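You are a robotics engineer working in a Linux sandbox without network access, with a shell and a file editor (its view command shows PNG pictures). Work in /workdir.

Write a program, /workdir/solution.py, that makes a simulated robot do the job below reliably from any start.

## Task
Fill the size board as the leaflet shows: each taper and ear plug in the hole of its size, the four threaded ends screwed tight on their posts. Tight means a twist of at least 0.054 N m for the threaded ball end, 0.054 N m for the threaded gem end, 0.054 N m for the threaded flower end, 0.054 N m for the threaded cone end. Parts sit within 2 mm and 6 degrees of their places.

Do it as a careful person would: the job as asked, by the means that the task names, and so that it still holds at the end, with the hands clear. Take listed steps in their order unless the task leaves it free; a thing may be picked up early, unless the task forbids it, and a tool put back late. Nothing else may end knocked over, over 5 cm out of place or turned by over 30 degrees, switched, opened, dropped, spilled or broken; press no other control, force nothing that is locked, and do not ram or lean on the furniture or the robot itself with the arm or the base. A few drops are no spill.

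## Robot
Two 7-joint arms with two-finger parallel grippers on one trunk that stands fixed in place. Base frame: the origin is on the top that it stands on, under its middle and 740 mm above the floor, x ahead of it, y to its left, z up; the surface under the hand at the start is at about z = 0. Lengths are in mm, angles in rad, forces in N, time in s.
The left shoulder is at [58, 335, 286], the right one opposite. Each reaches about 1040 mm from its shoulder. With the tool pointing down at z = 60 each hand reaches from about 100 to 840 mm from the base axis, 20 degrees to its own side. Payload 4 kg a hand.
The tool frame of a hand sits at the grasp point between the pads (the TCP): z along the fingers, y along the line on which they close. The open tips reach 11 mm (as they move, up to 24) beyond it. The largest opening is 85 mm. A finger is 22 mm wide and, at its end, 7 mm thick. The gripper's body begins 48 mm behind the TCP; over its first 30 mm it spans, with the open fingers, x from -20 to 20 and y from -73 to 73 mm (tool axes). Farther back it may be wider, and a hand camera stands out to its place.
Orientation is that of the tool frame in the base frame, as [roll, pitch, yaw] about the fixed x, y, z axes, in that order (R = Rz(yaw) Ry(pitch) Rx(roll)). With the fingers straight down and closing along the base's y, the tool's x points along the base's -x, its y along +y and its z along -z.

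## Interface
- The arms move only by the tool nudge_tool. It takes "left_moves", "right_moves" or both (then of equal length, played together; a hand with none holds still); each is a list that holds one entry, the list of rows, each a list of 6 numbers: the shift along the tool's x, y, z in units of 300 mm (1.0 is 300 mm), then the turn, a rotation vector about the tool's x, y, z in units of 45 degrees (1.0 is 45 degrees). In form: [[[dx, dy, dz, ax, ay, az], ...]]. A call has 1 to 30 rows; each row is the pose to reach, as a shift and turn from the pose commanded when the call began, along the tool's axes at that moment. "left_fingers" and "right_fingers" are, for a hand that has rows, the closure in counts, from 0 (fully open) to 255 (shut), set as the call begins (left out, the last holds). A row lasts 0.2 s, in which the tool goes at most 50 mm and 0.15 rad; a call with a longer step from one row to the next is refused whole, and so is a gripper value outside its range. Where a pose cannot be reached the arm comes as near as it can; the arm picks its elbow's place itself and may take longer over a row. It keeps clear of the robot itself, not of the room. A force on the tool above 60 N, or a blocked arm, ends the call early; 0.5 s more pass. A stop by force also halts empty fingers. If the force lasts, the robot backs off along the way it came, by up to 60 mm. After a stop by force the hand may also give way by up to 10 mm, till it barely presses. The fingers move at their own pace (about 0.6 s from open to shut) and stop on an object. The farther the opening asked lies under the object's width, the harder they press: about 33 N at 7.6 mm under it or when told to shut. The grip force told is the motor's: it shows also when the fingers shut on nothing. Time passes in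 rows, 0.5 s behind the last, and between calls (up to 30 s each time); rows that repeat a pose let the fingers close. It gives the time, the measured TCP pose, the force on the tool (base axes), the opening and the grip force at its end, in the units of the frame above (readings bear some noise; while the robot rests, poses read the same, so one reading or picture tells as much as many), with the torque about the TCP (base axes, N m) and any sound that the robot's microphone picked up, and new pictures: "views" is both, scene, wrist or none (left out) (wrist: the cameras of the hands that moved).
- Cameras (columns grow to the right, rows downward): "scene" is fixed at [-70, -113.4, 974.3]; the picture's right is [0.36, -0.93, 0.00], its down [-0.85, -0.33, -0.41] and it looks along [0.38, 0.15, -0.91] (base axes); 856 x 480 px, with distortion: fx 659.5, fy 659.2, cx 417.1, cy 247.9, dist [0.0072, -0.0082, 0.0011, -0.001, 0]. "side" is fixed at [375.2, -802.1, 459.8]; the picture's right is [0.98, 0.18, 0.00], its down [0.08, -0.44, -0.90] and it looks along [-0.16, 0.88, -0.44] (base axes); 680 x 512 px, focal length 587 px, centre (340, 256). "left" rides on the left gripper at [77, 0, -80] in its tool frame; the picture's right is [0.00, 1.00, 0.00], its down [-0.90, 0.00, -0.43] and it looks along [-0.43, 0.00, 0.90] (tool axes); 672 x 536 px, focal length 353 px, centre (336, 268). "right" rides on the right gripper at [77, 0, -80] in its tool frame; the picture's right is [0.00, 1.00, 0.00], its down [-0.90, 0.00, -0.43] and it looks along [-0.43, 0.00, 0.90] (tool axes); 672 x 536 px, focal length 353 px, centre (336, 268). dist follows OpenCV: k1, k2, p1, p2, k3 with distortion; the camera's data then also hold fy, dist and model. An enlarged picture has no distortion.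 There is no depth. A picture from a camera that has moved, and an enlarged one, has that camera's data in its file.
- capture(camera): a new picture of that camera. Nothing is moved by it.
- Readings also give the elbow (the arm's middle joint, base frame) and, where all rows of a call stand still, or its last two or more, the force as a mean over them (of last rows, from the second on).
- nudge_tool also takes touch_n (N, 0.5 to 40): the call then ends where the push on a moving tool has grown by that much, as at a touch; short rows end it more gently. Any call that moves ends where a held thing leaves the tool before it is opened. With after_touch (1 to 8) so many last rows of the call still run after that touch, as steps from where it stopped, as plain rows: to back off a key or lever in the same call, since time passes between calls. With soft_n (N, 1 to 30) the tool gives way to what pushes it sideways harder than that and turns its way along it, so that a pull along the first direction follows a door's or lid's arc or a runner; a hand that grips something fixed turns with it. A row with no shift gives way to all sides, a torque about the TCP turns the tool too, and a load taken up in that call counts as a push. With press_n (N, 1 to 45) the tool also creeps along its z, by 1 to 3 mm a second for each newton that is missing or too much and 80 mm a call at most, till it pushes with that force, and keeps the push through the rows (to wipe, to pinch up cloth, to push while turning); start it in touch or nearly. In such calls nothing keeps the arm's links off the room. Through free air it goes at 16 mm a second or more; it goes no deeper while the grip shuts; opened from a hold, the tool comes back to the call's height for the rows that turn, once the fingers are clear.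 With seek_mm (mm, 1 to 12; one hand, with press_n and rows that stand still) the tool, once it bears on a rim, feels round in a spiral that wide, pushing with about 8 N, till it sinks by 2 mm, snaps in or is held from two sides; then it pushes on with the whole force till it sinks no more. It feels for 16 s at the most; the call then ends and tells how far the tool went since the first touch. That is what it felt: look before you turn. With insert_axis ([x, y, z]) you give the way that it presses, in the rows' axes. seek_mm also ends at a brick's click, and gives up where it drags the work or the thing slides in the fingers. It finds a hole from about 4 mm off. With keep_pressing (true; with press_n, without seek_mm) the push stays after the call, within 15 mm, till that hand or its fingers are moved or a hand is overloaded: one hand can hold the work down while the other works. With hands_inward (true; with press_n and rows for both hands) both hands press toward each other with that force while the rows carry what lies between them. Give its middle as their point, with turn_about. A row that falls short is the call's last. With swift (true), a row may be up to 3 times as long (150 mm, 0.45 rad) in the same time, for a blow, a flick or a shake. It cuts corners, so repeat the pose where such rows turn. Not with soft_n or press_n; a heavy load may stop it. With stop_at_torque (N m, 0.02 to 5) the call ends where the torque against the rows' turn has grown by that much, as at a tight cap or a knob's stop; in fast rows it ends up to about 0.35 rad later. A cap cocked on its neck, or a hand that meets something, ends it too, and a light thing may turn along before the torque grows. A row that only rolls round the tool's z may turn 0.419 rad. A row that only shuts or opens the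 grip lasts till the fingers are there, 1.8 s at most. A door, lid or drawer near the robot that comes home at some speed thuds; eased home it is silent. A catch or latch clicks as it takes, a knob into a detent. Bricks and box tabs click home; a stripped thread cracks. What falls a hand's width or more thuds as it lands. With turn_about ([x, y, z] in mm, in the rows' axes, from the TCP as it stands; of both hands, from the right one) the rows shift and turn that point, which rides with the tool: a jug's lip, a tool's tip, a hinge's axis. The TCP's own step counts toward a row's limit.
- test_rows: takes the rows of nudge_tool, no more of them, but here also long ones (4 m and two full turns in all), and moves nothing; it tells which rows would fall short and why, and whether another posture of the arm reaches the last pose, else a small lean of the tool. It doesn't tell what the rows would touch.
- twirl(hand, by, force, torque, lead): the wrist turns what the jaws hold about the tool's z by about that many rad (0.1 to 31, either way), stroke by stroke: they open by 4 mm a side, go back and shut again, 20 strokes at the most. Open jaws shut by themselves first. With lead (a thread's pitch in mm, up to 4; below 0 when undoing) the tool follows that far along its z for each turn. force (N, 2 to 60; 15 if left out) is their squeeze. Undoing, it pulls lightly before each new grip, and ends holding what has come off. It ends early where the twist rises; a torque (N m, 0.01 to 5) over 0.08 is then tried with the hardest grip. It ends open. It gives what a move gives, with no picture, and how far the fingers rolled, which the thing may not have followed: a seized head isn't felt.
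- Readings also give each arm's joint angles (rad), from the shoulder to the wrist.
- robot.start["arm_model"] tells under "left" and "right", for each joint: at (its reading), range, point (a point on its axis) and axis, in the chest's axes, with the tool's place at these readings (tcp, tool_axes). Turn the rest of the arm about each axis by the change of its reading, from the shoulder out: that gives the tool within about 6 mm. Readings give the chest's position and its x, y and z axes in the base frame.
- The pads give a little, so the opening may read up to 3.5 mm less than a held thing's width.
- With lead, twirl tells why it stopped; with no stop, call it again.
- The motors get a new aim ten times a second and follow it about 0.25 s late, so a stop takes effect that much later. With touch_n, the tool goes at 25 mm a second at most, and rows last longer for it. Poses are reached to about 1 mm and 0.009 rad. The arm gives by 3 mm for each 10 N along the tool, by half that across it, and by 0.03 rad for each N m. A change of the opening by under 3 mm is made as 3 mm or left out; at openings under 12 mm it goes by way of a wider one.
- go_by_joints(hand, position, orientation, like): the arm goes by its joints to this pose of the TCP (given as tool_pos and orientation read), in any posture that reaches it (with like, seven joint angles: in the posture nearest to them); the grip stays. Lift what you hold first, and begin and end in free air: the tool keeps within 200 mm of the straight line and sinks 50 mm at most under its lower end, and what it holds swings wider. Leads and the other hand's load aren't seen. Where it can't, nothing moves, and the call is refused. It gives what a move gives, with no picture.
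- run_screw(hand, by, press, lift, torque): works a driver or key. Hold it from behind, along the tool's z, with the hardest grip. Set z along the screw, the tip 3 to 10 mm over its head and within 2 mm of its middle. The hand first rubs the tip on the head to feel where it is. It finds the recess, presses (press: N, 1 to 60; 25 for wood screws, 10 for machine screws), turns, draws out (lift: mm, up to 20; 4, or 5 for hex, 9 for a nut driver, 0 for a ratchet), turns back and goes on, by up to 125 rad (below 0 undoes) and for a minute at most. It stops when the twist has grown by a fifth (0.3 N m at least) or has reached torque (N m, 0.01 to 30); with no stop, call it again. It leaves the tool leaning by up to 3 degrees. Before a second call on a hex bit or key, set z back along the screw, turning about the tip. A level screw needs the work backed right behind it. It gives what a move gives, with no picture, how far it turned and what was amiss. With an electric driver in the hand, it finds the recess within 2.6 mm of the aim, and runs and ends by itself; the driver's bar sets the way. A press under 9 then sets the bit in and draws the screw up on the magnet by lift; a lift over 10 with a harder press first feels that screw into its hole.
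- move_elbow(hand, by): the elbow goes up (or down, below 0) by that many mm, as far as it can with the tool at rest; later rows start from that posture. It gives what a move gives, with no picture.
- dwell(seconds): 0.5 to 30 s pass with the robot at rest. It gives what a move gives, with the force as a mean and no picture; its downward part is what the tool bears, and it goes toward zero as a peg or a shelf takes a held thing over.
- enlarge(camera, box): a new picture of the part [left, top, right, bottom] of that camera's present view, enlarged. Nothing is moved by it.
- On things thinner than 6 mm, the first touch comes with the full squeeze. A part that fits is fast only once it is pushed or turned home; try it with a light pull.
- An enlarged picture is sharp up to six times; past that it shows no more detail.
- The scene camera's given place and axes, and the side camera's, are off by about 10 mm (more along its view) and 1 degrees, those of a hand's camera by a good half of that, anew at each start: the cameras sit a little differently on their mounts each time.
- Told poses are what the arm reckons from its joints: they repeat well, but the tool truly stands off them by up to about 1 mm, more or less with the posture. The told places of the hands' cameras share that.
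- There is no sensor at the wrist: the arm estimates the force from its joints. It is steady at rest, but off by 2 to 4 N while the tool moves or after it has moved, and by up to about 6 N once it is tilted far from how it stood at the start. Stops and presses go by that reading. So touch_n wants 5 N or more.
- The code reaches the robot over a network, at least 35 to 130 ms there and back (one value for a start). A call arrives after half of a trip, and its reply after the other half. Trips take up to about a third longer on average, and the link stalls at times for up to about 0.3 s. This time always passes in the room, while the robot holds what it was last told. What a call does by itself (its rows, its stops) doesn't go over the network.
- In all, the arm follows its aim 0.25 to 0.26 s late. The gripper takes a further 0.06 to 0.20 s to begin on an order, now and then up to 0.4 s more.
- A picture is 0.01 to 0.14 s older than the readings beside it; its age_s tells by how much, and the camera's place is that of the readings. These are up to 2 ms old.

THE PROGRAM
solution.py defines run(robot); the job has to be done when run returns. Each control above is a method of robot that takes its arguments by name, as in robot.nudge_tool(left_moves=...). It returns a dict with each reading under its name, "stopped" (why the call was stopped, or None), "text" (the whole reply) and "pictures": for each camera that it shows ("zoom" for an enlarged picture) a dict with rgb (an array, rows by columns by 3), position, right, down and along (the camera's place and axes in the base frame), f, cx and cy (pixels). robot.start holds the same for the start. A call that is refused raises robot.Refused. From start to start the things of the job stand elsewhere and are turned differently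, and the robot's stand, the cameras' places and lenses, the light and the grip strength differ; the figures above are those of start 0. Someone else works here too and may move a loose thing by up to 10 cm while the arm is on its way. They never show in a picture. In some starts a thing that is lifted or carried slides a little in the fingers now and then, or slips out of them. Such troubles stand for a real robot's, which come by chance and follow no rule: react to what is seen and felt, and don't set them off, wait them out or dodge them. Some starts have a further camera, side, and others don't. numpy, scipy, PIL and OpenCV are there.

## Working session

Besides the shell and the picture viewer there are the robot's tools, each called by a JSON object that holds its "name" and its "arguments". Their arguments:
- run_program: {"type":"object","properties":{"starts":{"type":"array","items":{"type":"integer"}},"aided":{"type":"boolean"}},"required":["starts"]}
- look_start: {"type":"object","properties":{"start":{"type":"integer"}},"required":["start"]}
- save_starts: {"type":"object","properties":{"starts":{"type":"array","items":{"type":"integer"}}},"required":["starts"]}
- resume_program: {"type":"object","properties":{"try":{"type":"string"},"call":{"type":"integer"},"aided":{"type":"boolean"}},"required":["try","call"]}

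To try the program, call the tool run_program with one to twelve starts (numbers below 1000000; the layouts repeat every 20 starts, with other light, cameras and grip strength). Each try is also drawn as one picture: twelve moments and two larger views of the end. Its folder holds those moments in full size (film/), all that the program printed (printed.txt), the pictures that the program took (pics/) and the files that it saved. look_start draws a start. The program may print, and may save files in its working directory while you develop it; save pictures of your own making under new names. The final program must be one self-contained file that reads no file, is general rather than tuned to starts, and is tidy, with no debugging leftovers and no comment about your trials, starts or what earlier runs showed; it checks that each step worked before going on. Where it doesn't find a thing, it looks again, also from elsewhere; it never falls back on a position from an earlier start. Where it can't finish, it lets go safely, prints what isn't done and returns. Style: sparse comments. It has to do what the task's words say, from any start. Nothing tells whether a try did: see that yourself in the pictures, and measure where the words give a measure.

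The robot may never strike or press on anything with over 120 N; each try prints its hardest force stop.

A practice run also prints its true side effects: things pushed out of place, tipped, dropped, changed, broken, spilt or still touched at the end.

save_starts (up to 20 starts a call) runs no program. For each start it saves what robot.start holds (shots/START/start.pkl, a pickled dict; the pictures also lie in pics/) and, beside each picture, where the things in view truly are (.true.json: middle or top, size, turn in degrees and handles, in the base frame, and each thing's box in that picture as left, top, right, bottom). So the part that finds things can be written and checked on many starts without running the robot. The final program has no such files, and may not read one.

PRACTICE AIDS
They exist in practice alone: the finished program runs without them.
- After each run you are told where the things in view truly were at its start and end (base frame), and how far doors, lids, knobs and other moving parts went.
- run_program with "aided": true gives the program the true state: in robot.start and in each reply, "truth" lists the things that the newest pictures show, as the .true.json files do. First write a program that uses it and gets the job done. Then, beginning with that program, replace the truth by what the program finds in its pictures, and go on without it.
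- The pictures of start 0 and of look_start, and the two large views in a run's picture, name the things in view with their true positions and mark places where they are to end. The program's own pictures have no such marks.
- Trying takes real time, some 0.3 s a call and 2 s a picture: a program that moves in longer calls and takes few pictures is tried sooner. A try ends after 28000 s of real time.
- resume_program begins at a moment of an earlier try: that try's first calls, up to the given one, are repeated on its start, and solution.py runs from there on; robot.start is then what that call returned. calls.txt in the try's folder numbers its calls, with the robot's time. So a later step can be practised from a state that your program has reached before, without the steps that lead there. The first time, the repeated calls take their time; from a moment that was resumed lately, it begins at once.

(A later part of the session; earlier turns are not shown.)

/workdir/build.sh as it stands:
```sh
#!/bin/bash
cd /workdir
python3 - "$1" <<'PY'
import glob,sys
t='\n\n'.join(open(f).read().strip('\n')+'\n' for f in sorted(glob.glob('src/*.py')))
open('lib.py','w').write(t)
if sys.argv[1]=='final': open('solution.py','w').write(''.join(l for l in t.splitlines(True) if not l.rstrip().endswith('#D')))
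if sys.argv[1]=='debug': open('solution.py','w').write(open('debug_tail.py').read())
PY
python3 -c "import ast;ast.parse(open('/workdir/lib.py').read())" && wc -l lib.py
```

```bash
cd /workdir && cat src/60_find.py
```

```text
# ---------------------------------------------------------------- finding and measuring a part

PIXELS_PER_MM = 3.0
DIRECTIONS = 8
CREDIBLE, CERTAIN = 0.38, 0.72  # the scores from which a match counts, and from which it needs no second thought
Sighting = namedtuple("Sighting", "score pose floor")


def hull_outline(pixels, points, spacing):
    """Evenly spaced points on the outline of a convex cloud, their outward normals, and the outline's sides."""
    corners = cv2.convexHull(pixels.astype(np.float32), returnPoints=False)[:, 0]
    corners = np.r_[corners, corners[0]]
    sides = np.diff(pixels[corners], axis=0)
    normals = unit(sides[:, ::-1] * [1, -1])
    run = np.r_[0, np.cumsum(norm(sides))]
    at = np.linspace(0, run[-1], int(run[-1] / spacing) + 3, endpoint=False)
    side = np.searchsorted(run, at, "right") - 1
    share = ((at - run[side]) / np.maximum(np.diff(run), 1e-9)[side])[:, None]
    spots = points[corners[side]] * (1 - share) + points[corners[side + 1]] * share
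    return spots, normals[side], (normals, (normals * pixels[corners[:-1]]).sum(1))


def outside_by(hulls, pixels):
    gaps = [(pixels @ normals.T - levels).max(-1) for _, _, (normals, levels) in hulls]
    return np.min(gaps + [np.full(len(pixels), np.inf)], 0)


class PartSight:
    """The surroundings of a part in one view, made ready to match the part's outline and colour."""

    def __init__(self, view, part, point, held=False):
        self.part = part
        self.view = view.patch(point, part.height + 50, PIXELS_PER_MM)
        self.centre, self.clear = self.view.centre, self.view.shown | held
        self.colour = self.view.likeness(part.colour)
        tones = self.view.smooth(0.8) / 255
        shade = cv2.GaussianBlur(tones.mean(-1), (0, 0), 2.5)[..., None] + 0.3 * view.level
        self.image = np.dstack([tones ** 1.6 / view.level ** 1.6, 0.25 * self.colour])
        dx, dy = (np.dstack([cv2.Sobel(tones, cv2.CV_32F, *d) / shade, cv2.Sobel(0.25 * self.colour, cv2.CV_32F, *d)])
                  for d in ((1, 0), (0, 1)))
        slopes = np.array([norm(c * dx + s * dy) for c, s, _ in circle(2 * DIRECTIONS)[:DIRECTIONS]], np.float32)
        across = np.maximum(slopes - 0.6 * np.roll(slopes, DIRECTIONS // 2, 0) - 0.05, 0)
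        grow = cv2.getStructuringElement(cv2.MORPH_ELLIPSE, (2 * int(part.ragged * PIXELS_PER_MM) + 1,) * 2)
        edges = [cv2.dilate(a / (a + 0.2), grow) for a in across]
        self.maps = np.where(self.clear, edges + [self.colour], 0.25).astype(np.float32)

    def outline(self, pose, floor):
        """The part's visible edges (points, normals, raggedness), and pixels that should and shouldn't have its colour."""
        part, view = self.part, self.view
        hulls = [hull_outline(view.project(pose.apply(cloud)), cloud, PIXELS_PER_MM) for cloud in part.clouds]
        eye = pose.inverse().apply(view.eye.p)[2]
        edges, inner, outer = [], [], []
        for k, (spots, ways, _) in enumerate(hulls):
            low, high = part.pieces[k][[0, -1], 0]
            nearer = [hull for j, hull in enumerate(hulls) if j > k and eye > high or j < k and eye < low]
            alike = [hull for j, hull in enumerate(hulls) if j != k and j in part.painted and k in part.painted]
            pixels, shown = view.project(pose.apply(spots)), pose.apply(spots)[:, 2] > floor - 1
            seam = (outside_by(alike, pixels) < -0.5) & (np.abs(spots[:, 2] - part.pieces[1][0, 0]) < 1)
            ragged = part.ragged * (k == 1)
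            edges.append(np.c_[spots, ways, np.full(len(spots), ragged)][shown & ~seam & (outside_by(nearer, pixels) > -0.5)])
            middle = view.project(pose.apply(spots * [0, 0, 1]))
            inside = np.vstack([(middle + t * (pixels - middle))[shown][::2] for t in (0.35, 0.75)])
            (inner if k in part.painted else outer).append(inside[outside_by(nearer, inside) > 0])
            if k in part.painted:
                ring = (pixels + (1.2 + ragged) * PIXELS_PER_MM * ways)[shown]
                outer.append(ring[outside_by(alike, ring) > PIXELS_PER_MM])
        edges = np.vstack(edges)
        return edges[:, :3], edges[:, 3:5], edges[:, 5], np.vstack(inner), np.vstack(outer)

    def scores(self, pose, floor, reach=0):
        """How well the part in this pose matches, for each shift in the picture up to reach pixels."""
        points, normals, _, inner, outer = self.outline(pose, floor)
        channels = np.rint(np.arctan2(normals[:, 1], normals[:, 0]) / np.pi * DIRECTIONS).astype(int) % DIRECTIONS
        windows = np.lib.stride_tricks.sliding_window_view(self.maps, (2 * reach + 1,) * 2, (1, 2))

        def mean(channel, pixels, unseen=0.0):
            x, y = np.clip(np.rint(pixels).astype(int) - reach, 0, windows.shape[1] - 1).T
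            return (windows[channel, y, x].sum(0) + unseen * max(12 - len(x), 0)) / max(len(x), 12)

        colour = mean(DIRECTIONS, inner, 0.3) - mean(DIRECTIONS, outer)
        return np.sqrt(mean(channels, self.view.project(pose.apply(points))) * np.maximum(colour, 0))

    def slip(self, by):
        """Allows for an error of the camera's place, in mm along the picture's axes."""
        self.view.centre = self.centre + PIXELS_PER_MM * by

    def search(self, pose, floor, reach):
        """The best score within reach mm in the picture, and the shift to it in pixels."""
        self.slip(0)
        reach = int(reach * PIXELS_PER_MM)
        _, score, _, at = cv2.minMaxLoc(cv2.GaussianBlur(self.scores(pose, floor, reach), (3, 3), 0))
        return score, np.array(at) - reach

    def match(self, pose, floor, reach, plane=EZ):
        """Shifts the pose within a plane to where it matches best."""
        score, shift = self.search(pose, floor, reach)
        middle, eye = pose.apply(self.part.middle), self.view.eye.p
        ray = self.view.ray(self.view.project(middle) + shift)
        return Sighting(score, pose.shifted(eye + ray * ((middle - eye) @ plane) / (ray @ plane) - middle), floor)

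    def measure(self, pose, floor, reach):
        points, normals, ragged = self.outline(pose, floor)[:3]
        pixels = self.view.project(pose.apply(points))
        offsets, strength = edge_offsets(self.image, pixels, normals, (reach + ragged) * PIXELS_PER_MM)
        found = self.view.within(pixels, self.clear) & (strength > 0.02)
        self.points, self.normals = points[found], normals[found]
        self.pixels = (pixels + offsets[:, None] * normals)[found]
        self.weights = (np.sqrt(np.abs(strength) / (np.abs(strength) + 0.08)) / (1 + 3 * ragged))[found]

    def misses(self, pose):
        gaps = ((self.view.project(pose.apply(self.points)) - self.pixels) * self.normals).sum(1)
        return self.weights * gaps / PIXELS_PER_MM


def fit_part(sights, pose, floor, leeway, axes=np.eye(3), slack=0.0):
    """Refines a pose. leeway: how far it may shift (mm) and turn (degrees) along axes; slack: how far views may differ."""
    part = sights[0].part
    middle = pose.apply(part.middle)
    slips = [sight.search(pose, floor, slack)[1] / PIXELS_PER_MM for sight in sights] if slack else []
    x, leeway = np.r_[np.zeros(6), np.ravel(slips)], np.r_[leeway, [0.7] * 2 * len(slips)]

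    def unpack(x):
        for sight, by in zip(sights, x[6:].reshape(-1, 2)):
            sight.slip(by)
        frame = from_rotvec(axes @ x[3:6] * DEG) @ pose.R
        return Pose(middle + axes @ x[:3] - frame @ part.middle, frame)

    def misses(x):
        fitted = unpack(x)
        return np.concatenate([sight.misses(fitted) for sight in sights] + [np.repeat(0.2 * x / leeway, 6)])

    for reach in (1.6, 1.0, 0.7):
        for sight in sights:
            sight.measure(unpack(x), floor, reach)
        x = least_squares(misses, x, loss="soft_l1", f_scale=0.2, x_scale=np.minimum(leeway, 3), max_nfev=6).x
    fitted = unpack(x)
    score = np.mean([sight.scores(fitted, floor)[0, 0] for sight in sights])
    return Sighting(score - 0.03 * np.sum(x[6:] ** 2) / len(sights), fitted, floor)


def colour_spots(view, part, room, near=None):
    """The middles of the blobs in the picture that have the part's colour and about its size, bulkiest first."""
    likeness = view.likeness(part.colour) * view.clear(room.screens(part))
    scale = view.scale(view.on_level(view.size / 2, 10))
    _, labels, stats, middles = cv2.connectedComponentsWithStats(
        (cv2.GaussianBlur(likeness, (0, 0), 1.5 * scale) > 0.35).astype(np.uint8))
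    area = stats[1:, cv2.CC_STAT_AREA] / scale ** 2
    bulk = maximum(cv2.GaussianBlur(likeness, (0, 0), 3 * scale), labels, 1 + np.arange(len(area)))
    spots = [middles[1 + k] for k in np.argsort(bulk)[::-1] if 20 < area[k] < 5 * part.height * part.radius + 400]
    places = [view.on_level(spot, 10) for spot in spots]
    return [spot for spot, place in zip(spots, places)
            if room.on_table(place) and (near is None or norm(view.project(near) - spot) < 25 * scale)][:4]


def resting_poses(view, part, room, spot):
    """The ways in which the part could rest, given that it shows at this pixel, with the floor round it."""
    seat = room.seat(part)
    if norm(view.on_level(spot, seat.apply(part.middle)[2]) - seat.apply(part.middle)) < 12:
        yield [(seat, float(room.floor(seat.p)))]
    is_long = part.family == "taper"
    if is_long:
        place = view.on_level(spot, room.floor(view.on_level(spot, 25)) + part.radius)
        yield [room.settle(part, place, h) for h in np.arange(0, 360, 10) * DEG]
    for floor in sorted({0, PAD[2], RACK[2], *(step[2] for step in BOARD_STEPS)}):
        sunk = [(SUNK[floor], 0)] if floor in SUNK else []
        for level, tilt in [(floor, tilt) for tilt in part.rests[:1 if is_long else None]] + sunk:
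            rise = part.resting(np.zeros(3), tilt, 0).apply(part.middle)[2]
            place = view.on_level(spot, level + rise) - rise * EZ
            if floor in room.floor(place + 7 * np.vstack([circle(8), EZ])):
                headings = np.arange(0, 360, 360 if abs(np.sin(tilt)) < 0.1 else 15) * DEG
                yield [(part.resting(place, tilt, h), floor) for h in headings]


def guesses(view, part, room, spot):
    """The resting poses that may explain a blob in one view."""
    sight = PartSight(view, part, view.on_level(spot, room.floor(view.on_level(spot, 15)) + part.height / 3))
    matches = []
    for poses in resting_poses(view, part, room, spot):
        found = sorted((sight.match(pose, floor, 4 + part.height / 8) for pose, floor in poses), key=lambda m: -m.score)
        for _ in range(3):
            matches += found[:1]
            found = [m for m in found if m.pose.axis @ found[0].pose.axis < 0.8]
    least = max([0.3] + [m.score - 0.2 for m in matches])
    return [m for m in matches if m.score > least]


class Witnesses:
    """Judges poses of a part by the views that show them best."""

    def __init__(self, views, part, room):
        self.views, self.part, self.room, self.sights = views, part, room, {}

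    def of(self, pose):
        middle = pose.apply(self.part.middle)
        around = middle + self.part.radius * circle(6)
        seeing = [view for view in self.views if view.within(view.project(around), view.shown).all()]
        cell = tuple(np.rint(middle / 12))
        for view in sorted(seeing, key=lambda v: -v.scale(middle))[:3]:
            if (view, cell) not in self.sights:
                self.sights[view, cell] = PartSight(view, self.part, middle)
            yield self.sights[view, cell]

    def glance(self, guess):
        scores = [sight.search(guess.pose, guess.floor, 4)[0] for sight in self.of(guess.pose)]
        return np.mean(scores or [0]) - self.room.doubt(self.part, guess.pose, guess.floor)

    def judge(self, guess):
        sights = list(self.of(guess.pose))
        wobble = 0.1 if abs(guess.pose.p[2] - guess.floor) < 0.1 else 0.7
        fit = fit_part(sights, guess.pose, guess.floor, [30, 30, 0.05, wobble, wobble, 30], slack=4 * (len(sights) > 1))
        if len(sights) > 1 and self.room.uneven(self.part, guess.pose):  # it may lean on a step or in a hole
            free, rise = guess, 0.3 if self.part.family == "taper" and guess.pose.axis[2] > 0.9 else 10
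            for _ in range(2):
                free = fit_part(sights, free.pose, guess.floor, [30, 30, rise, 30, 30, 30], slack=6)
            fit = free if free.score > fit.score + 0.06 else fit
        return fit._replace(score=fit.score - self.room.doubt(self.part, fit.pose, fit.floor) - 0.1 * (len(sights) == 1))


def find_part(views, part, room, near=None):
    """The sightings of a part, one for each place where its colour shows, best first."""
    found = []
    for view in views:
        for spot in colour_spots(view, part, room, near):
            ray = unit(view.ray(spot))
            known = [norm(np.cross(ray, s.pose.apply(part.middle) - view.eye.p)) < 12 for s in found]
            if sum(known) < 2:
                witnesses = Witnesses(views, part, room)
                ranked = sorted(((witnesses.glance(g), g) for g in guesses(view, part, room, spot)), key=lambda r: -r[0])
                fits = [witnesses.judge(g) for score, g in ranked[:3] if score > max(0.3, ranked[0][0] - 0.1)]
                found += sorted(fits, key=lambda fit: -fit.score)[:1]
    sightings = []
    for fit in sorted(found, key=lambda fit: -fit.score):
        if not any(overlap(part, fit.pose, part, s.pose) for s in sightings):
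            sightings.append(fit)
    return sightings


def overlap(part, pose, other, other_pose):
    return clearance(other.solids(other_pose), pose.apply(part.spheres()[:, :3])).min() < part.radius / 3


def take_stock(views, parts, room):
    """Gives each of these parts the place in the views that suits all best, or none."""
    sightings = [(s, k) for k, part in enumerate(parts) for s in find_part(views, part, room)
                 if s.score > CREDIBLE and not any(overlap(part, s.pose, p, p.pose) for p in room.parts if p.done)]
    places, chosen = [], {}
    for sighting, k in sorted(sightings, key=lambda pair: -pair[0].score):
        same = [j for j, (pose, i) in enumerate(places) if overlap(parts[k], sighting.pose, parts[i], pose)]
        if not same:
            places.append((sighting.pose, k))
        chosen.setdefault((k, same[0] if same else len(places) - 1), sighting)
    scores = np.zeros((len(parts), len(places) + len(parts)))
    for pair, sighting in chosen.items():
        scores[pair] = sighting.score - CREDIBLE
    for pair in zip(*linear_sum_assignment(scores, maximize=True)):
        _, parts[pair[0]].pose, parts[pair[0]].floor = chosen.get(pair, (0, None, 0))
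```

```bash
cd /workdir && cat src/10_base.py src/20_arm.py
```

```text
"""Fills the size board: the tapers, then the ear plugs, then the threaded ends. Units: mm, rad, N."""
import contextlib
import copy
import functools
import itertools
from collections import namedtuple

import cv2
import numpy as np
from scipy.ndimage import map_coordinates, maximum
from scipy.optimize import least_squares, linear_sum_assignment
from scipy.sparse.csgraph import dijkstra
from scipy.spatial.transform import Rotation

HANDS = ("left", "right")
EX, EY, EZ = np.eye(3)
DOWN = np.diag([-1.0, 1.0, -1.0])
DEG = np.pi / 180


class Setback(Exception):
    """A step didn't work; it may be tried again."""


class Halt(Exception):
    """It isn't safe, or of any use, to go on."""


# ---------------------------------------------------------------- geometry

def norm(v):
    return np.linalg.norm(v, axis=-1)


def unit(v):
    return v / np.maximum(norm(v), 1e-9)[..., None]


def turn(axis, angle):
    k = np.cross(np.eye(3), axis)
    angle = np.asarray(angle, float)[..., None, None]
    return np.eye(3) + np.sin(angle) * k + (1 - np.cos(angle)) * (k @ k)


def from_rotvec(v):
    return Rotation.from_rotvec(v).as_matrix()


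def to_rotvec(frame):
    return Rotation.from_matrix(frame).as_rotvec()


def angle_between(a, b):
    return float(np.arccos(np.clip(a @ b, -1, 1)))


def frame_along(axis):
    x = unit(np.cross(EX if abs(axis[0]) < 0.9 else EY, axis))
    return np.stack([x, np.cross(axis, x), axis], -1)


def circle(count):
    a = np.arange(count) * 2 * np.pi / count
    return np.stack([np.cos(a), np.sin(a), 0 * a], -1)


class Pose(namedtuple("Pose", "p R")):
    """A position and a frame, or arrays of them."""

    def __matmul__(self, other):
        return Pose(self.p + np.einsum("...ij,...j->...i", self.R, other.p), self.R @ other.R)

    def inverse(self):
        return Pose(-np.einsum("...ji,...j->...i", self.R, self.p), np.swapaxes(self.R, -1, -2))

    def apply(self, points):
        origin = self.p if self.p.ndim == 1 else self.p[..., None, :]
        return np.asarray(points, float) @ np.swapaxes(self.R, -1, -2) + origin

    def shifted(self, by):
        return Pose(self.p + by, self.R)

    def pick(self, index):
        return Pose(self.p[index], self.R[index])

    @property
    def axis(self):
        return self.R[..., 2]


def flat_pose(x, y, yaw, z=0.0):
    return Pose(np.array([x, y, z], float), turn(EZ, yaw))


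ORIGIN = flat_pose(0, 0, 0)
Solid = namedtuple("Solid", "pose half round")


def box(pose, low, high):
    low, high = np.array(low, float), np.array(high, float)
    return Solid(Pose(pose.apply((low + high) / 2), pose.R), np.abs(high - low) / 2, False)


def cylinder(a, b, radius):
    a, b = np.array(a, float), np.array(b, float)
    return Solid(Pose((a + b) / 2, frame_along(unit(b - a))), np.array([radius, radius, norm(b - a) / 2]), True)


def clearance(solids, points, radii=0.0, enough=60.0):
    """Gap between each sphere and the nearest solid, up to enough."""
    flat = points.reshape(-1, 3).astype(np.float32)
    gap = np.full(len(flat), np.inf, np.float32)
    reach = enough + np.max(radii)
    low, high = flat.min(0) - reach, flat.max(0) + reach
    for pose, half, is_round in solids:
        extent = np.abs(pose.R) @ half
        if np.any(pose.p + extent < low) or np.any(pose.p - extent > high):
            continue
        x, y, z = np.abs(pose.R.T.astype(np.float32) @ (flat - pose.p.astype(np.float32)).T)
        sides = [np.sqrt(x * x + y * y) - half[0]] if is_round else [x - half[0], y - half[1]]
        sides = np.array(sides + [z - half[2]], np.float32)
        gap = np.minimum(gap, np.sqrt((np.maximum(sides, 0) ** 2).sum(0)) + np.minimum(sides.max(0), 0))
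    return np.minimum(gap.reshape(points.shape[:-1]) - radii, enough)
# ---------------------------------------------------------------- the robot's body

MAST = [cylinder([0, 0, 0], [0, 0, 42], 51), cylinder([0, 0, 40], [0, 0, 90], 42),
        box(ORIGIN, [-112, -27, 86], [68, 27, 106]), cylinder([-3, 0, 105], [-220, 0, 1000], 19)]
BEHIND_MAST = box(Pose(np.array([-3.0, 0, 105]), turn(EY, -0.24)), [-900, -1, -300], [0, 1, 900])  # no arm reaches round it
PAD_HALF_WIDTH, WIDEST = 11.0, 85.1
TALLEST = 97.0  # nothing loose on the table stands higher
SWIVELS = np.array([0, 0.25, -0.25, 0.5, -0.5, 0.8, -0.8, 1.1, -1.1])
JOINT_WEIGHTS = np.array([1.0, 1.5, 1.0, 1.5, 0.6, 0.9, 0.35])


def tip_reach(width):
    """How far the fingertips stand out beyond the TCP at this opening."""
    return np.sqrt(57.15 ** 2 - (width / 2 - 4.8) ** 2) - 32.75


@functools.lru_cache(64)
def hand_spheres(width):
    """Rows of x, y, z, radius in the tool frame. The radii include a margin."""
    y, tip = width / 2, tip_reach(width)
    half = [(x, y + t, tip, 0.6) for x in (0, 11) for t in (0, 7)]
    half += [(x, y + 3.5, tip - d, 4.3) for x in (2.5, 7.5) for d in (4, 11, 19, 28)]
    half += [(3, y + 9, tip - d, 6) for d in (12, 22)]
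    half += [(5, y + 8, tip - 40, 12), (11, (y + 20) / 2, (tip - 120) / 2, 12)]
    half += [(5, (y + 26) * (1 - t) + 60 * t, (tip - 50) * (1 - t) - 70 * t, 14) for t in (0, 0.33, 0.66, 1)]
    half += [(0, 14, -68, 22), (0, 27, -88, 22), (19, 19, -119, 19)]
    spheres = {(sx * a, sy * b, c, r) for a, b, c, r in half for sx in (1, -1) for sy in (1, -1)}
    spheres |= {(-47, b, c, 16) for b in (-8, 8) for c in (-95, -112)}
    spheres |= {(80, 0, -103, 27), (50, 0, -122, 14)}
    spheres |= {(a, b, -158, 20) for a in (42, 68) for b in (-30, 0, 30)}
    spheres |= {(0, 0, -c, 47) for c in (145, 180, 215, 250, 280)}
    return np.array(sorted(spheres))


def euler_zyz(frame, sign):
    return (np.arctan2(sign * frame[..., 1, 2], sign * frame[..., 0, 2]),
            np.arccos(np.clip(frame[..., 2, 2], -1, 1)) * sign,
            np.arctan2(sign * frame[..., 2, 1], -sign * frame[..., 2, 0]))


class Chain:
    """Kinematics of one arm, from the model that the robot tells."""

    def __init__(self, start, hand):
        model = start["arm_model"][hand]
        chest = Pose(np.array(start["chest position"]), np.array(start["chest axes"]).T)
        self.limits = np.array(model["range"])
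        self.points = chest.apply(model["point"])
        self.axes = unit(np.array(model["axis"]) @ chest.R.T)
        self.tool = chest @ Pose(np.array(model["tcp"]), np.array(model["tool_axes"]).T)
        self.tool, self.points, self.axes = self.forward(-np.array(model["at"]))
        self.signs = np.sign(self.axes[np.arange(7), [2, 1, 2, 1, 2, 1, 2]])
        heights = self.points[:, 2]
        self.upper, self.fore = heights[3] - heights[1], heights[5] - heights[3]
        self.wrist = self.tool.p[2] - heights[5]
        self.shoulder = np.r_[self.points[0, :2], heights[1]]
        self.column = cylinder(self.shoulder * [1, 1, 0], self.shoulder + 45 * EZ, 48)

    def forward(self, q):
        frame, shift = np.eye(3), np.zeros(q.shape[:-1] + (3,))
        points, axes = [], []
        for i in range(7):
            points.append(frame @ self.points[i] + shift)
            axes.append(frame @ self.axes[i] + 0 * shift)
            frame = frame @ turn(self.axes[i], q[..., i])
            shift = points[-1] - frame @ self.points[i]
        return Pose(shift, frame) @ self.tool, np.stack(points, -2), np.stack(axes, -2)

    def _ideal_inverse(self, p, frame, swivel, flips):
        to_wrist = p - self.wrist * frame[..., 2] - self.shoulder
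        u = unit(to_wrist)
        cosine = (norm(to_wrist) ** 2 - self.upper ** 2 - self.fore ** 2) / (2 * self.upper * self.fore)
        bend = np.arccos(np.clip(cosine, -1, 1))
        lift = np.arctan2(self.fore * np.sin(bend), self.upper + self.fore * np.cos(bend))[..., None]
        level = unit(np.cross(EZ, u))
        v = np.cos(swivel)[..., None] * np.cross(u, level) + np.sin(swivel)[..., None] * level
        z, y = np.cos(lift) * u + np.sin(lift) * v, np.cross(v, u)
        upper = np.stack([np.cross(y, z), y, z], -1)
        wrist = np.swapaxes(upper @ turn(EY, bend), -1, -2) @ frame @ self.tool.R.T
        angles = np.broadcast_arrays(*euler_zyz(upper, flips[0]), bend, *euler_zyz(wrist, flips[1]))
        return np.stack(angles, -1) * self.signs

    def inverse(self, pose, swivel, flips):
        """Joint angles for an elbow swivel and flips of shoulder and wrist, and their margin to the limits."""
        aim = pose.p
        for _ in range(3):
            q = self._ideal_inverse(aim, pose.R, swivel, flips)
            miss = pose.p - self.forward(q)[0].p
            aim = aim + miss
        return q, np.where(norm(miss) < 2, self.margin(q), -1.0)

    def margin(self, q):
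        return np.minimum(q - self.limits[:, 0], self.limits[:, 1] - q).min(-1)

    def follow(self, q, pose):
        """The joint angles that the arm comes to when it moves on from q to a pose nearby."""
        for _ in range(5):
            tool, points, axes = self.forward(q)
            twist = to_rotvec((pose.R @ np.swapaxes(tool.R, -1, -2)).reshape(-1, 3, 3)).reshape(tool.p.shape)
            error = np.concatenate([pose.p - tool.p, 300 * twist], -1)
            jacobian = np.concatenate([np.cross(axes, tool.p[..., None, :] - points), 300 * axes], -1)
            damped = np.swapaxes(jacobian, -1, -2) @ jacobian + 50 * np.eye(6)
            q = q + (jacobian @ np.linalg.solve(damped, error[..., None]))[..., 0]
        return q, np.where(norm(error) < 2, self.margin(q), -1.0)

    def link_spheres(self, q):
        """Spheres along the upper arm and forearm."""
        points = self.forward(q)[1]
        t = np.linspace(0, 1, 7)[1:, None]
        upper = points[..., 1:2, :] * (1 - t[1:]) + points[..., 3:4, :] * t[1:]
        fore = points[..., 3:4, :] * (1 - t) + points[..., 5:6, :] * t
        return np.concatenate([upper, fore], -2), np.array([68.0] * 4 + [75] + [62] * 6)

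    def link_solids(self, q):
        tool, points, _ = self.forward(q)
        ends = [points[1], points[3], points[5], tool.apply([0, 0, -100])]
        solids = [cylinder(a - 45 * unit(b - a), b + 45 * unit(b - a), 55) for a, b in zip(ends, ends[1:])]
        return solids + [box(tool, [-60, -75, -170], [100, 75, 25]), self.column]


class Arm:
    """One arm with its gripper and camera: plans and makes its moves."""

    def __init__(self, rig, hand):
        self.rig, self.hand = rig, hand
        self.chain = Chain(rig.reading, hand)
        self.aim = self.pose
        self.load = np.zeros((0, 4))
        self.camera = Camera(rig.reading["pictures"][hand], self.pose)
        self.home = None

    def read(self, name):
        return np.array(self.rig.reading[f"{self.hand}_{name}"], float)

    @property
    def pose(self):
        return Pose(self.read("tool_pos"), Rotation.from_euler("xyz", self.read("orientation")).as_matrix())

    @property
    def q(self):
        return self.read("joint angles")

    @property
    def width(self):
        return float(self.read("gripper_width"))

    @property
    def other(self):
        return self.rig.arms[HANDS[1 - HANDS.index(self.hand)]]

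    def eyes(self, poses):
        return poses.p + poses.R @ self.camera.mount.p

    def own_solids(self, other_q=None):
        return MAST + self.other.chain.link_solids(self.other.q if other_q is None else other_q)

    def hand_gap(self, poses, solids, spheres, enough=60.0):
        return clearance(solids + [self.chain.column], poses.apply(spheres[:, :3]), spheres[:, 3], enough).min(-1)

    def link_gap(self, q, solids):
        points, radii = self.chain.link_spheres(q)
        fore = clearance([self.chain.column], points[..., -4:, :], radii[-4:]).min(-1)
        return np.minimum(clearance(solids + [BEHIND_MAST], points, radii).min(-1), fore)

    def postures(self, poses, solids, near, then=None):
        """The best posture for each pose, with its cost (inf if none); then lists poses to go on to."""
        count = len(poses.p)
        swivel, *flips = (a.ravel() for a in np.meshgrid(SWIVELS, [1, -1], [1, -1]))
        q, margin = self.chain.inverse(poses.pick(np.s_[:, None]), swivel, flips)
        rows, columns = np.nonzero(margin > 0.04)
        best, cost = np.zeros((count, 7)), np.full(count, np.inf)
        if not len(rows):
            return best, cost
        q, margin = q[rows, columns], margin[rows, columns]
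        gap = self.link_gap(q, solids)
        for pose in then or []:
            later, later_margin = self.chain.follow(q, pose.pick(rows))
            margin, gap = np.minimum(margin, later_margin), np.minimum(gap, self.link_gap(later, solids))
        price = (0.25 * np.abs(q - near) @ JOINT_WEIGHTS + 0.5 * swivel[columns] ** 2
                 + 4 * np.maximum(0.3 - margin, 0) + 0.03 * np.maximum(40 - gap, 0)
                 + 2 * np.maximum(0.25 - np.abs(q[:, 5]), 0))
        price += np.maximum(np.abs(q[:, [2, 4]]) - 1.3, 0) @ [1.5, 0.8]  # twisted so far, the arm lets its elbow wander
        price[(margin < 0.04) | (gap < 0)] = np.inf
        order = np.argsort(-price)
        best[rows[order]], cost[rows[order]] = q[order], price[order]
        return best, cost

    def _gap(self, q, solids, spheres):
        return np.minimum(self.hand_gap(self.chain.forward(q)[0], solids, spheres, 30), self.link_gap(q, solids) + 18)

    def _stops(self, start, goal):
        """Postures that a way round may lead through: off both ends, and over the line between them."""
        ends = self.chain.forward(np.array([start, goal]))[0]
        share, rise, ahead = (a.reshape(-1, 1) for a in np.meshgrid((0.25, 0.5, 0.75), (140, 190), (0, 100)))
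        q = start + (goal - start) * share
        places = (ends.p[0] + (ends.p[1] - ends.p[0]) * share) * [1, 1, 0] + rise * EZ + ahead * EX
        for end, p, frame in zip((start, goal), *ends):
            shifts = [up * EZ for up in (30, 70, 130, 220)] + [[80, 0, 80], [160, 0, 100], -70 * frame[:, 2]]
            q, places = np.vstack([q, [end] * len(shifts)]), np.vstack([places, p + shifts])
        stops, margin = self.chain.follow(q, Pose(places, self.chain.forward(q)[0].R))
        return np.vstack([stops[margin > 0.03]] + ([self.home.q] if self.home else []))

    def _scattered(self, start, goal, rng):
        stops = start + (goal - start) * rng.uniform(0, 1, (200, 1)) + rng.normal(0, rng.uniform(0.05, 0.5, (200, 1)), (200, 7))
        return stops[(self.chain.margin(stops) > 0.05) & (self.chain.forward(stops)[0].p[:, 2] > 130)]

    def route(self, goal, solids, cruise, attempt):
        """Postures to go through, by straight lines in joint space; None if there is no way."""
        start = self.q
        spheres = np.vstack([hand_spheres(self.width), self.load])
        ends = np.array([start, goal])
        end_poses, end_gaps = self.chain.forward(ends)[0], self._gap(ends, solids, spheres)

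        def lowest(poses):
            return (poses.apply(spheres[:, :3])[..., 2] - spheres[:, 3]).min(-1)

        def free(a, b):
            q = np.linspace(a, b, int(np.abs(b - a) @ JOINT_WEIGHTS / 0.035) + 3)
            poses = self.chain.forward(q)[0]
            away = poses.p[:, None] - end_poses.p
            climb = np.minimum((lowest(end_poses) - 4 + norm(away[..., :2])).min(1), cruise)
            needed = np.minimum((end_gaps - 2 + 0.1 * norm(away)).min(1), 12)
            return np.all(lowest(poses) >= climb) and np.all(self._gap(q, solids, spheres) >= needed)

        if attempt == 0 and free(start, goal):
            return [goal]
        stops = self._stops(start, goal)
        if attempt:
            stops = np.vstack([stops, self._scattered(start, goal, np.random.default_rng(attempt))])
        nodes = np.vstack([ends, stops[self._gap(stops, solids, spheres) > 12][:70]])
        lengths = np.abs(nodes[:, None] - nodes) @ JOINT_WEIGHTS + 0.3
        if len(self.load):  # what is carried stays low
            lengths += np.maximum(self.chain.forward(nodes)[0].p[:, 2] - 170, 0) / 100
        lengths[0, 1] = lengths[1, 0] = 0
        checked = set()
        for _ in range(500):
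            before = dijkstra(lengths, indices=1, return_predecessors=True)[1]
            if before[0] < 0:
                break
            path = [0]
            while path[-1] != 1:
                path.append(before[path[-1]])
            for a, b in zip(path, path[1:]):
                if (a, b) not in checked and not free(nodes[a], nodes[b]):
                    lengths[a, b] = lengths[b, a] = 0
                    break
                checked.add((a, b))
            else:
                return list(nodes[path[1:]])
        return None

    def travel(self, goal, pose, solids):
        """Goes to the pose, in the posture goal; on the way it keeps above all loose things if it can."""
        solids = solids + self.own_solids()
        for attempt in range(4):
            stops = self.route(goal, solids, TALLEST if attempt < 2 else 0, attempt)
            try:
                for stop in stops or []:
                    pieces = int(np.abs(stop - self.q)[:6].max() / 1.0) + 1
                    for q in np.linspace(self.q, stop, pieces + 1)[1:]:
                        self._go(q, pose if np.allclose(q, goal) else self.chain.forward(q)[0], attempt > 1)
                if stops:
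                    return
            except self.rig.robot.Refused as error: #D
                print("REFUSED", str(error)[:200]) #D
            except self.rig.robot.Refused:
                continue
        raise Setback(f"the {self.hand} arm found no way")

    def _go(self, q, pose, insist):
        """One leg of a route. With insist, a stretch that is refused by the joints is made in short straight steps."""
        orientation = Rotation.from_matrix(pose.R).as_euler("xyz")
        for steps_left in range(5 * insist, -1, -1):
            try:
                stopped = self.rig.call("go_by_joints", hand=self.hand, position=pose.p.tolist(),
                                        orientation=orientation.tolist(), like=q.tolist())["stopped"]
                self.aim = self.pose if stopped else pose
                break
            except self.rig.robot.Refused:
                if not steps_left:
                    raise
            share = 0.25 / max(np.abs(q - self.q).max(), 0.25)
            print("  STEP", round(share, 2)) #D
            stopped = self.slide(pose if share == 1 else self.chain.forward(self.q + share * (q - self.q))[0], touch_n=15)
            if stopped or share == 1:
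                break
        if stopped:
            raise Setback(stopped)

    def nudge(self, rows, **options):
        return self.rig.call("nudge_tool", **{f"{self.hand}_moves": [np.asarray(rows, float).tolist()]}, **options)

    def slide(self, pose, step=12.0, **options):
        """Moves in a straight line. Returns why it stopped short, or None."""
        shift = self.aim.inverse() @ pose
        twist = to_rotvec(shift.R)
        count = min(int(max(norm(shift.p) / step, norm(twist) / 0.1)) + 1, 29)
        shares = np.r_[np.arange(1, count + 1) / count, 1][:, None]
        stopped = self.nudge(shares * np.r_[shift.p / 300, twist / (45 * DEG)], **options)["stopped"]
        miss = norm(self.pose.p - pose.p)
        self.aim = self.pose if stopped or miss > 1.5 else pose
        return stopped or ("the arm fell short" if miss > 5 + norm(shift.p) / 8 else None)

    def press(self, force, rows=4, **options):
        reply = self.nudge(np.zeros((rows, 6)), press_n=force, **options)
        self.aim = self.pose
        return reply

    def fingers(self, width):
        counts = int(np.clip(round((WIDEST - width) * 3), 0, 255))
        self.nudge(np.zeros((3, 6)), **{f"{self.hand}_fingers": counts})
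        if norm(self.pose.p - self.aim.p) > 1.2:
            self.aim = self.pose

    def look(self, point=None, field=None):
        """A picture: the whole view, or so many mm of it round a point."""
        if self.rig.moving:
            self.rig.call("dwell", seconds=0.5)
        if point is None:
            return View(self, self.rig.robot.capture(camera=self.hand)["pictures"][self.hand])
        part = self.camera.box_around(self.pose.inverse().apply(point), field)
        return View(self, self.rig.robot.enlarge(camera=self.hand, box=part)["pictures"]["zoom"])


class Rig:
    """The robot with its latest readings."""

    def __init__(self, robot):
        self.robot, self.reading, self.moving, self.knocks = robot, robot.start, False, 0
        self.arms = {hand: Arm(self, hand) for hand in HANDS}

    def call(self, name, **arguments):
        self.reading = getattr(self.robot, name)(**arguments)
        self.moving = name != "dwell"
        self.knocks += any(word in (self.reading["stopped"] or "") for word in ("limit", "blocked"))
        r = self.reading #D
        h = arguments.get("hand") or ("left" if "left_moves" in arguments else "right" if "right_moves" in arguments else getattr(self, "h", "left")); self.h = h #D
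        rest = [l for l in r["text"].split("\n") if not l.startswith(("left_", "right_", "chest", "clock", "left joint", "right joint", "hardest", "stops so"))] #D
        opts = {k: v for k, v in arguments.items() if not isinstance(v, list) and k != "hand"} #D
        with open("log.txt", "a") as f: print(round(r["clock"], 1), name, h, opts, r[h + "_tool_pos"], r[h + "_orientation"], "F", r[h + "_contact_force"], "w", r[h + "_gripper_width"], " | ".join(rest)[:300], file=f) #D
        return self.reading
```

```bash
cd /workdir && cat src/50_board.py; cat tmp/verdict.py; cp -r src bak/src_033; ./build.sh final; python3 -m pyflakes solution.py 2>&1 | head; awk 'length>130' solution.py | wc -l; wc -l solution.py
```

```text
# ---------------------------------------------------------------- measuring the board

def board_edges(eye, empty):
    """Points on the board's edges as seen from eye, each with the way from its dark to its bright side."""
    points, ways = [], []
    for part in empty:
        is_post = part.family == "end"
        radius, z = (POST_RADIUS, POST_TOP) if is_post else (part.pieces[0][-1, 1] + 0.3, part.rim)
        points.append(np.r_[part.seat[:2], z] + radius * circle(32))
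        ways.append(-circle(32) if is_post else circle(32))
    (front, back, base), (step, _, tread), (riser, _, top) = BOARD_STEPS
    w = BOARD_HALF_WIDTH
    across = [(front, base * (eye[0] > front), -EX), (step, tread, EX), (riser, top, EX),
              (back, top if eye[0] < back else base, -EX)]
    lines = [([x, 4 - w, z], [x, w - 4, z], way, 40) for x, z, way in across]
    for s in (1, -1):
        heights = (base, tread, top) if s * eye[1] < w else (0, base, base)
        along = zip((front, step, riser), (step, riser, back), heights, (s * EY, -s * EY, -s * EY))
        lines += [([a + 3, s * w, z], [b - 7, s * w, z], way, 20) for a, b, z, way in along]
    for a, b, way, count in lines:
        points.append(np.linspace(a, b, count))
        ways.append(np.tile(way, (count, 1)))
    return np.vstack(points), np.vstack(ways)


class BoardSight:
    """The board's edges in one view."""

    def __init__(self, view, empty, hiding):
        self.view, self.empty = view, empty
        self.grey = cv2.GaussianBlur((view.rgb.mean(-1, dtype=np.float32) / 255) ** 2, (0, 0), 0.7)[..., None]
        self.clear = view.clear(hiding)

    def _expected(self, board):
        points, ways = board_edges(board.inverse().apply(self.view.eye.p), self.empty)
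        pixels = self.view.project(board.apply(points))
        along = self.view.project(board.apply(points + np.cross(EZ, ways))) - pixels
        normals = unit(along[:, ::-1] * [1, -1])
        normals *= np.sign(((self.view.project(board.apply(points + ways)) - pixels) * normals).sum(1))[:, None]
        return points, pixels, normals

    def best_shift(self, board, reach):
        """The shift in the picture, up to reach mm, that lays the edges best on what is seen."""
        _, pixels, normals = self._expected(board)
        reach = int(reach * self.view.scale(board.p)) + 1
        blurred = cv2.GaussianBlur(self.grey, (0, 0), 1 + reach / 15)
        slope = np.stack([cv2.Sobel(blurred, cv2.CV_32F, *d) * self.clear for d in ((1, 0), (0, 1))], -1)
        slope = np.pad(slope / (norm(slope)[..., None] + 0.05), [(reach, reach), (reach, reach), (0, 0)])
        seen, span = self.view.within(pixels), 2 * reach + 1
        score = np.zeros((span, span))
        for (x, y), normal in zip(np.rint(pixels[seen]).astype(int), normals[seen]):
            score += slope[y:y + span, x:x + span] @ normal
        return np.array(np.unravel_index(score.argmax(), score.shape))[::-1] - reach

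    def measure(self, board, reach, shift=0):
        points, pixels, normals = self._expected(board)
        seen = self.view.within(pixels + shift, self.clear)
        points, pixels, normals = points[seen], (pixels + shift)[seen], normals[seen]
        offsets, strength = edge_offsets(self.grey, pixels, normals, max(reach * self.view.scale(board.p), 2), True)
        found = strength > 0.03 * self.view.level ** 2
        self.count = len(points)
        self.points, self.normals = points[found], normals[found]
        self.pixels = pixels[found] + offsets[found, None] * self.normals

    def white(self, board):
        spots = [(x, y, z) for x, z in ((4, 20), (51, 28)) for y in (-63, -21, 21, 63)]
        colours = sample(self.view.smooth(1.5), self.view.project(board.apply(spots)))
        return colours / colours[:, 1:2]

    def misses(self, board, mount):
        """How far each measured edge lies from the model's, in mm."""
        pixels = self.view.project(board.apply(self.points), self.view.tool @ mount)
        return ((pixels - self.pixels) * self.normals).sum(1) / self.view.scale(board.p)


def fit_board(sights, board, slack, cameras=()):
    """Refines the board's pose, and the mounts of these cameras. Also gives the least share of a view's edges that fit."""
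    def unpack(x):
        mounts = {camera: camera.told @ Pose(v[:3], from_rotvec(v[3:] / 300))
                  for camera, v in zip(cameras, x[3:].reshape(-1, 6))}
        return board @ flat_pose(x[0], x[1], x[2] / 100), mounts

    def misses(x):
        pose, mounts = unpack(x)
        parts = [s.misses(pose, mounts.get(s.view.camera, s.view.camera.mount)) for s in sights]
        return np.concatenate(parts + [0.01 * x])

    x, pose = np.zeros(3 + 6 * len(cameras)), board
    for stage, reach in enumerate((3.5, 2.5, 1.5, 1.0) if slack > 5 else (1.5, 1.0)):
        for sight in sights:
            sight.measure(pose, reach, sight.best_shift(pose, slack) if stage == 0 else 0)
        x = least_squares(misses, x, loss="cauchy", f_scale=reach / 3).x
        pose, mounts = unpack(x)
        for camera, mount in mounts.items():
            camera.mount = mount
    return pose, min(np.sum(np.abs(s.misses(pose, s.view.camera.mount)) < 0.7) / max(s.count, 80) for s in sights)
import sys,glob,re
for d in sorted(glob.glob(f'/workdir/runs/{sys.argv[1]}_*')):
    t=open(d+'/trace.txt').read().split('\n')
    odd=[re.sub(r'Setback with the |; the commanded.*','',l)[:90] for l in t if re.match('Setback|Looking|Stopped|Not done|CRASH',l) and not re.search('dropped for|elsewhere|left the tool',l)]
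    print(d[14:],'drops',sum(l.startswith('DROP') for l in t),'slips',sum('left the tool' in l for l in t),'surveys',sum('elsewhere' in l or "it isn't found" in l for l in t),'refused',sum('REFUSED' in l for l in t),'steps',sum('STEP' in l for l in t),'aside',sum(' aside ' in l for l in t))
    for l in odd: print('    ',l)
2030 lib.py
python3.13: No module named pyflakes
0
2001 solution.py
```

```bash
cd /workdir && cp solution.py bak/solution_033.py && ls DROP 2>&1; grep -c "#D" solution.py; grep -n "open(\|dump\|pickle" solution.py
```

```text
ls: cannot access 'DROP': No such file or directory
0
```

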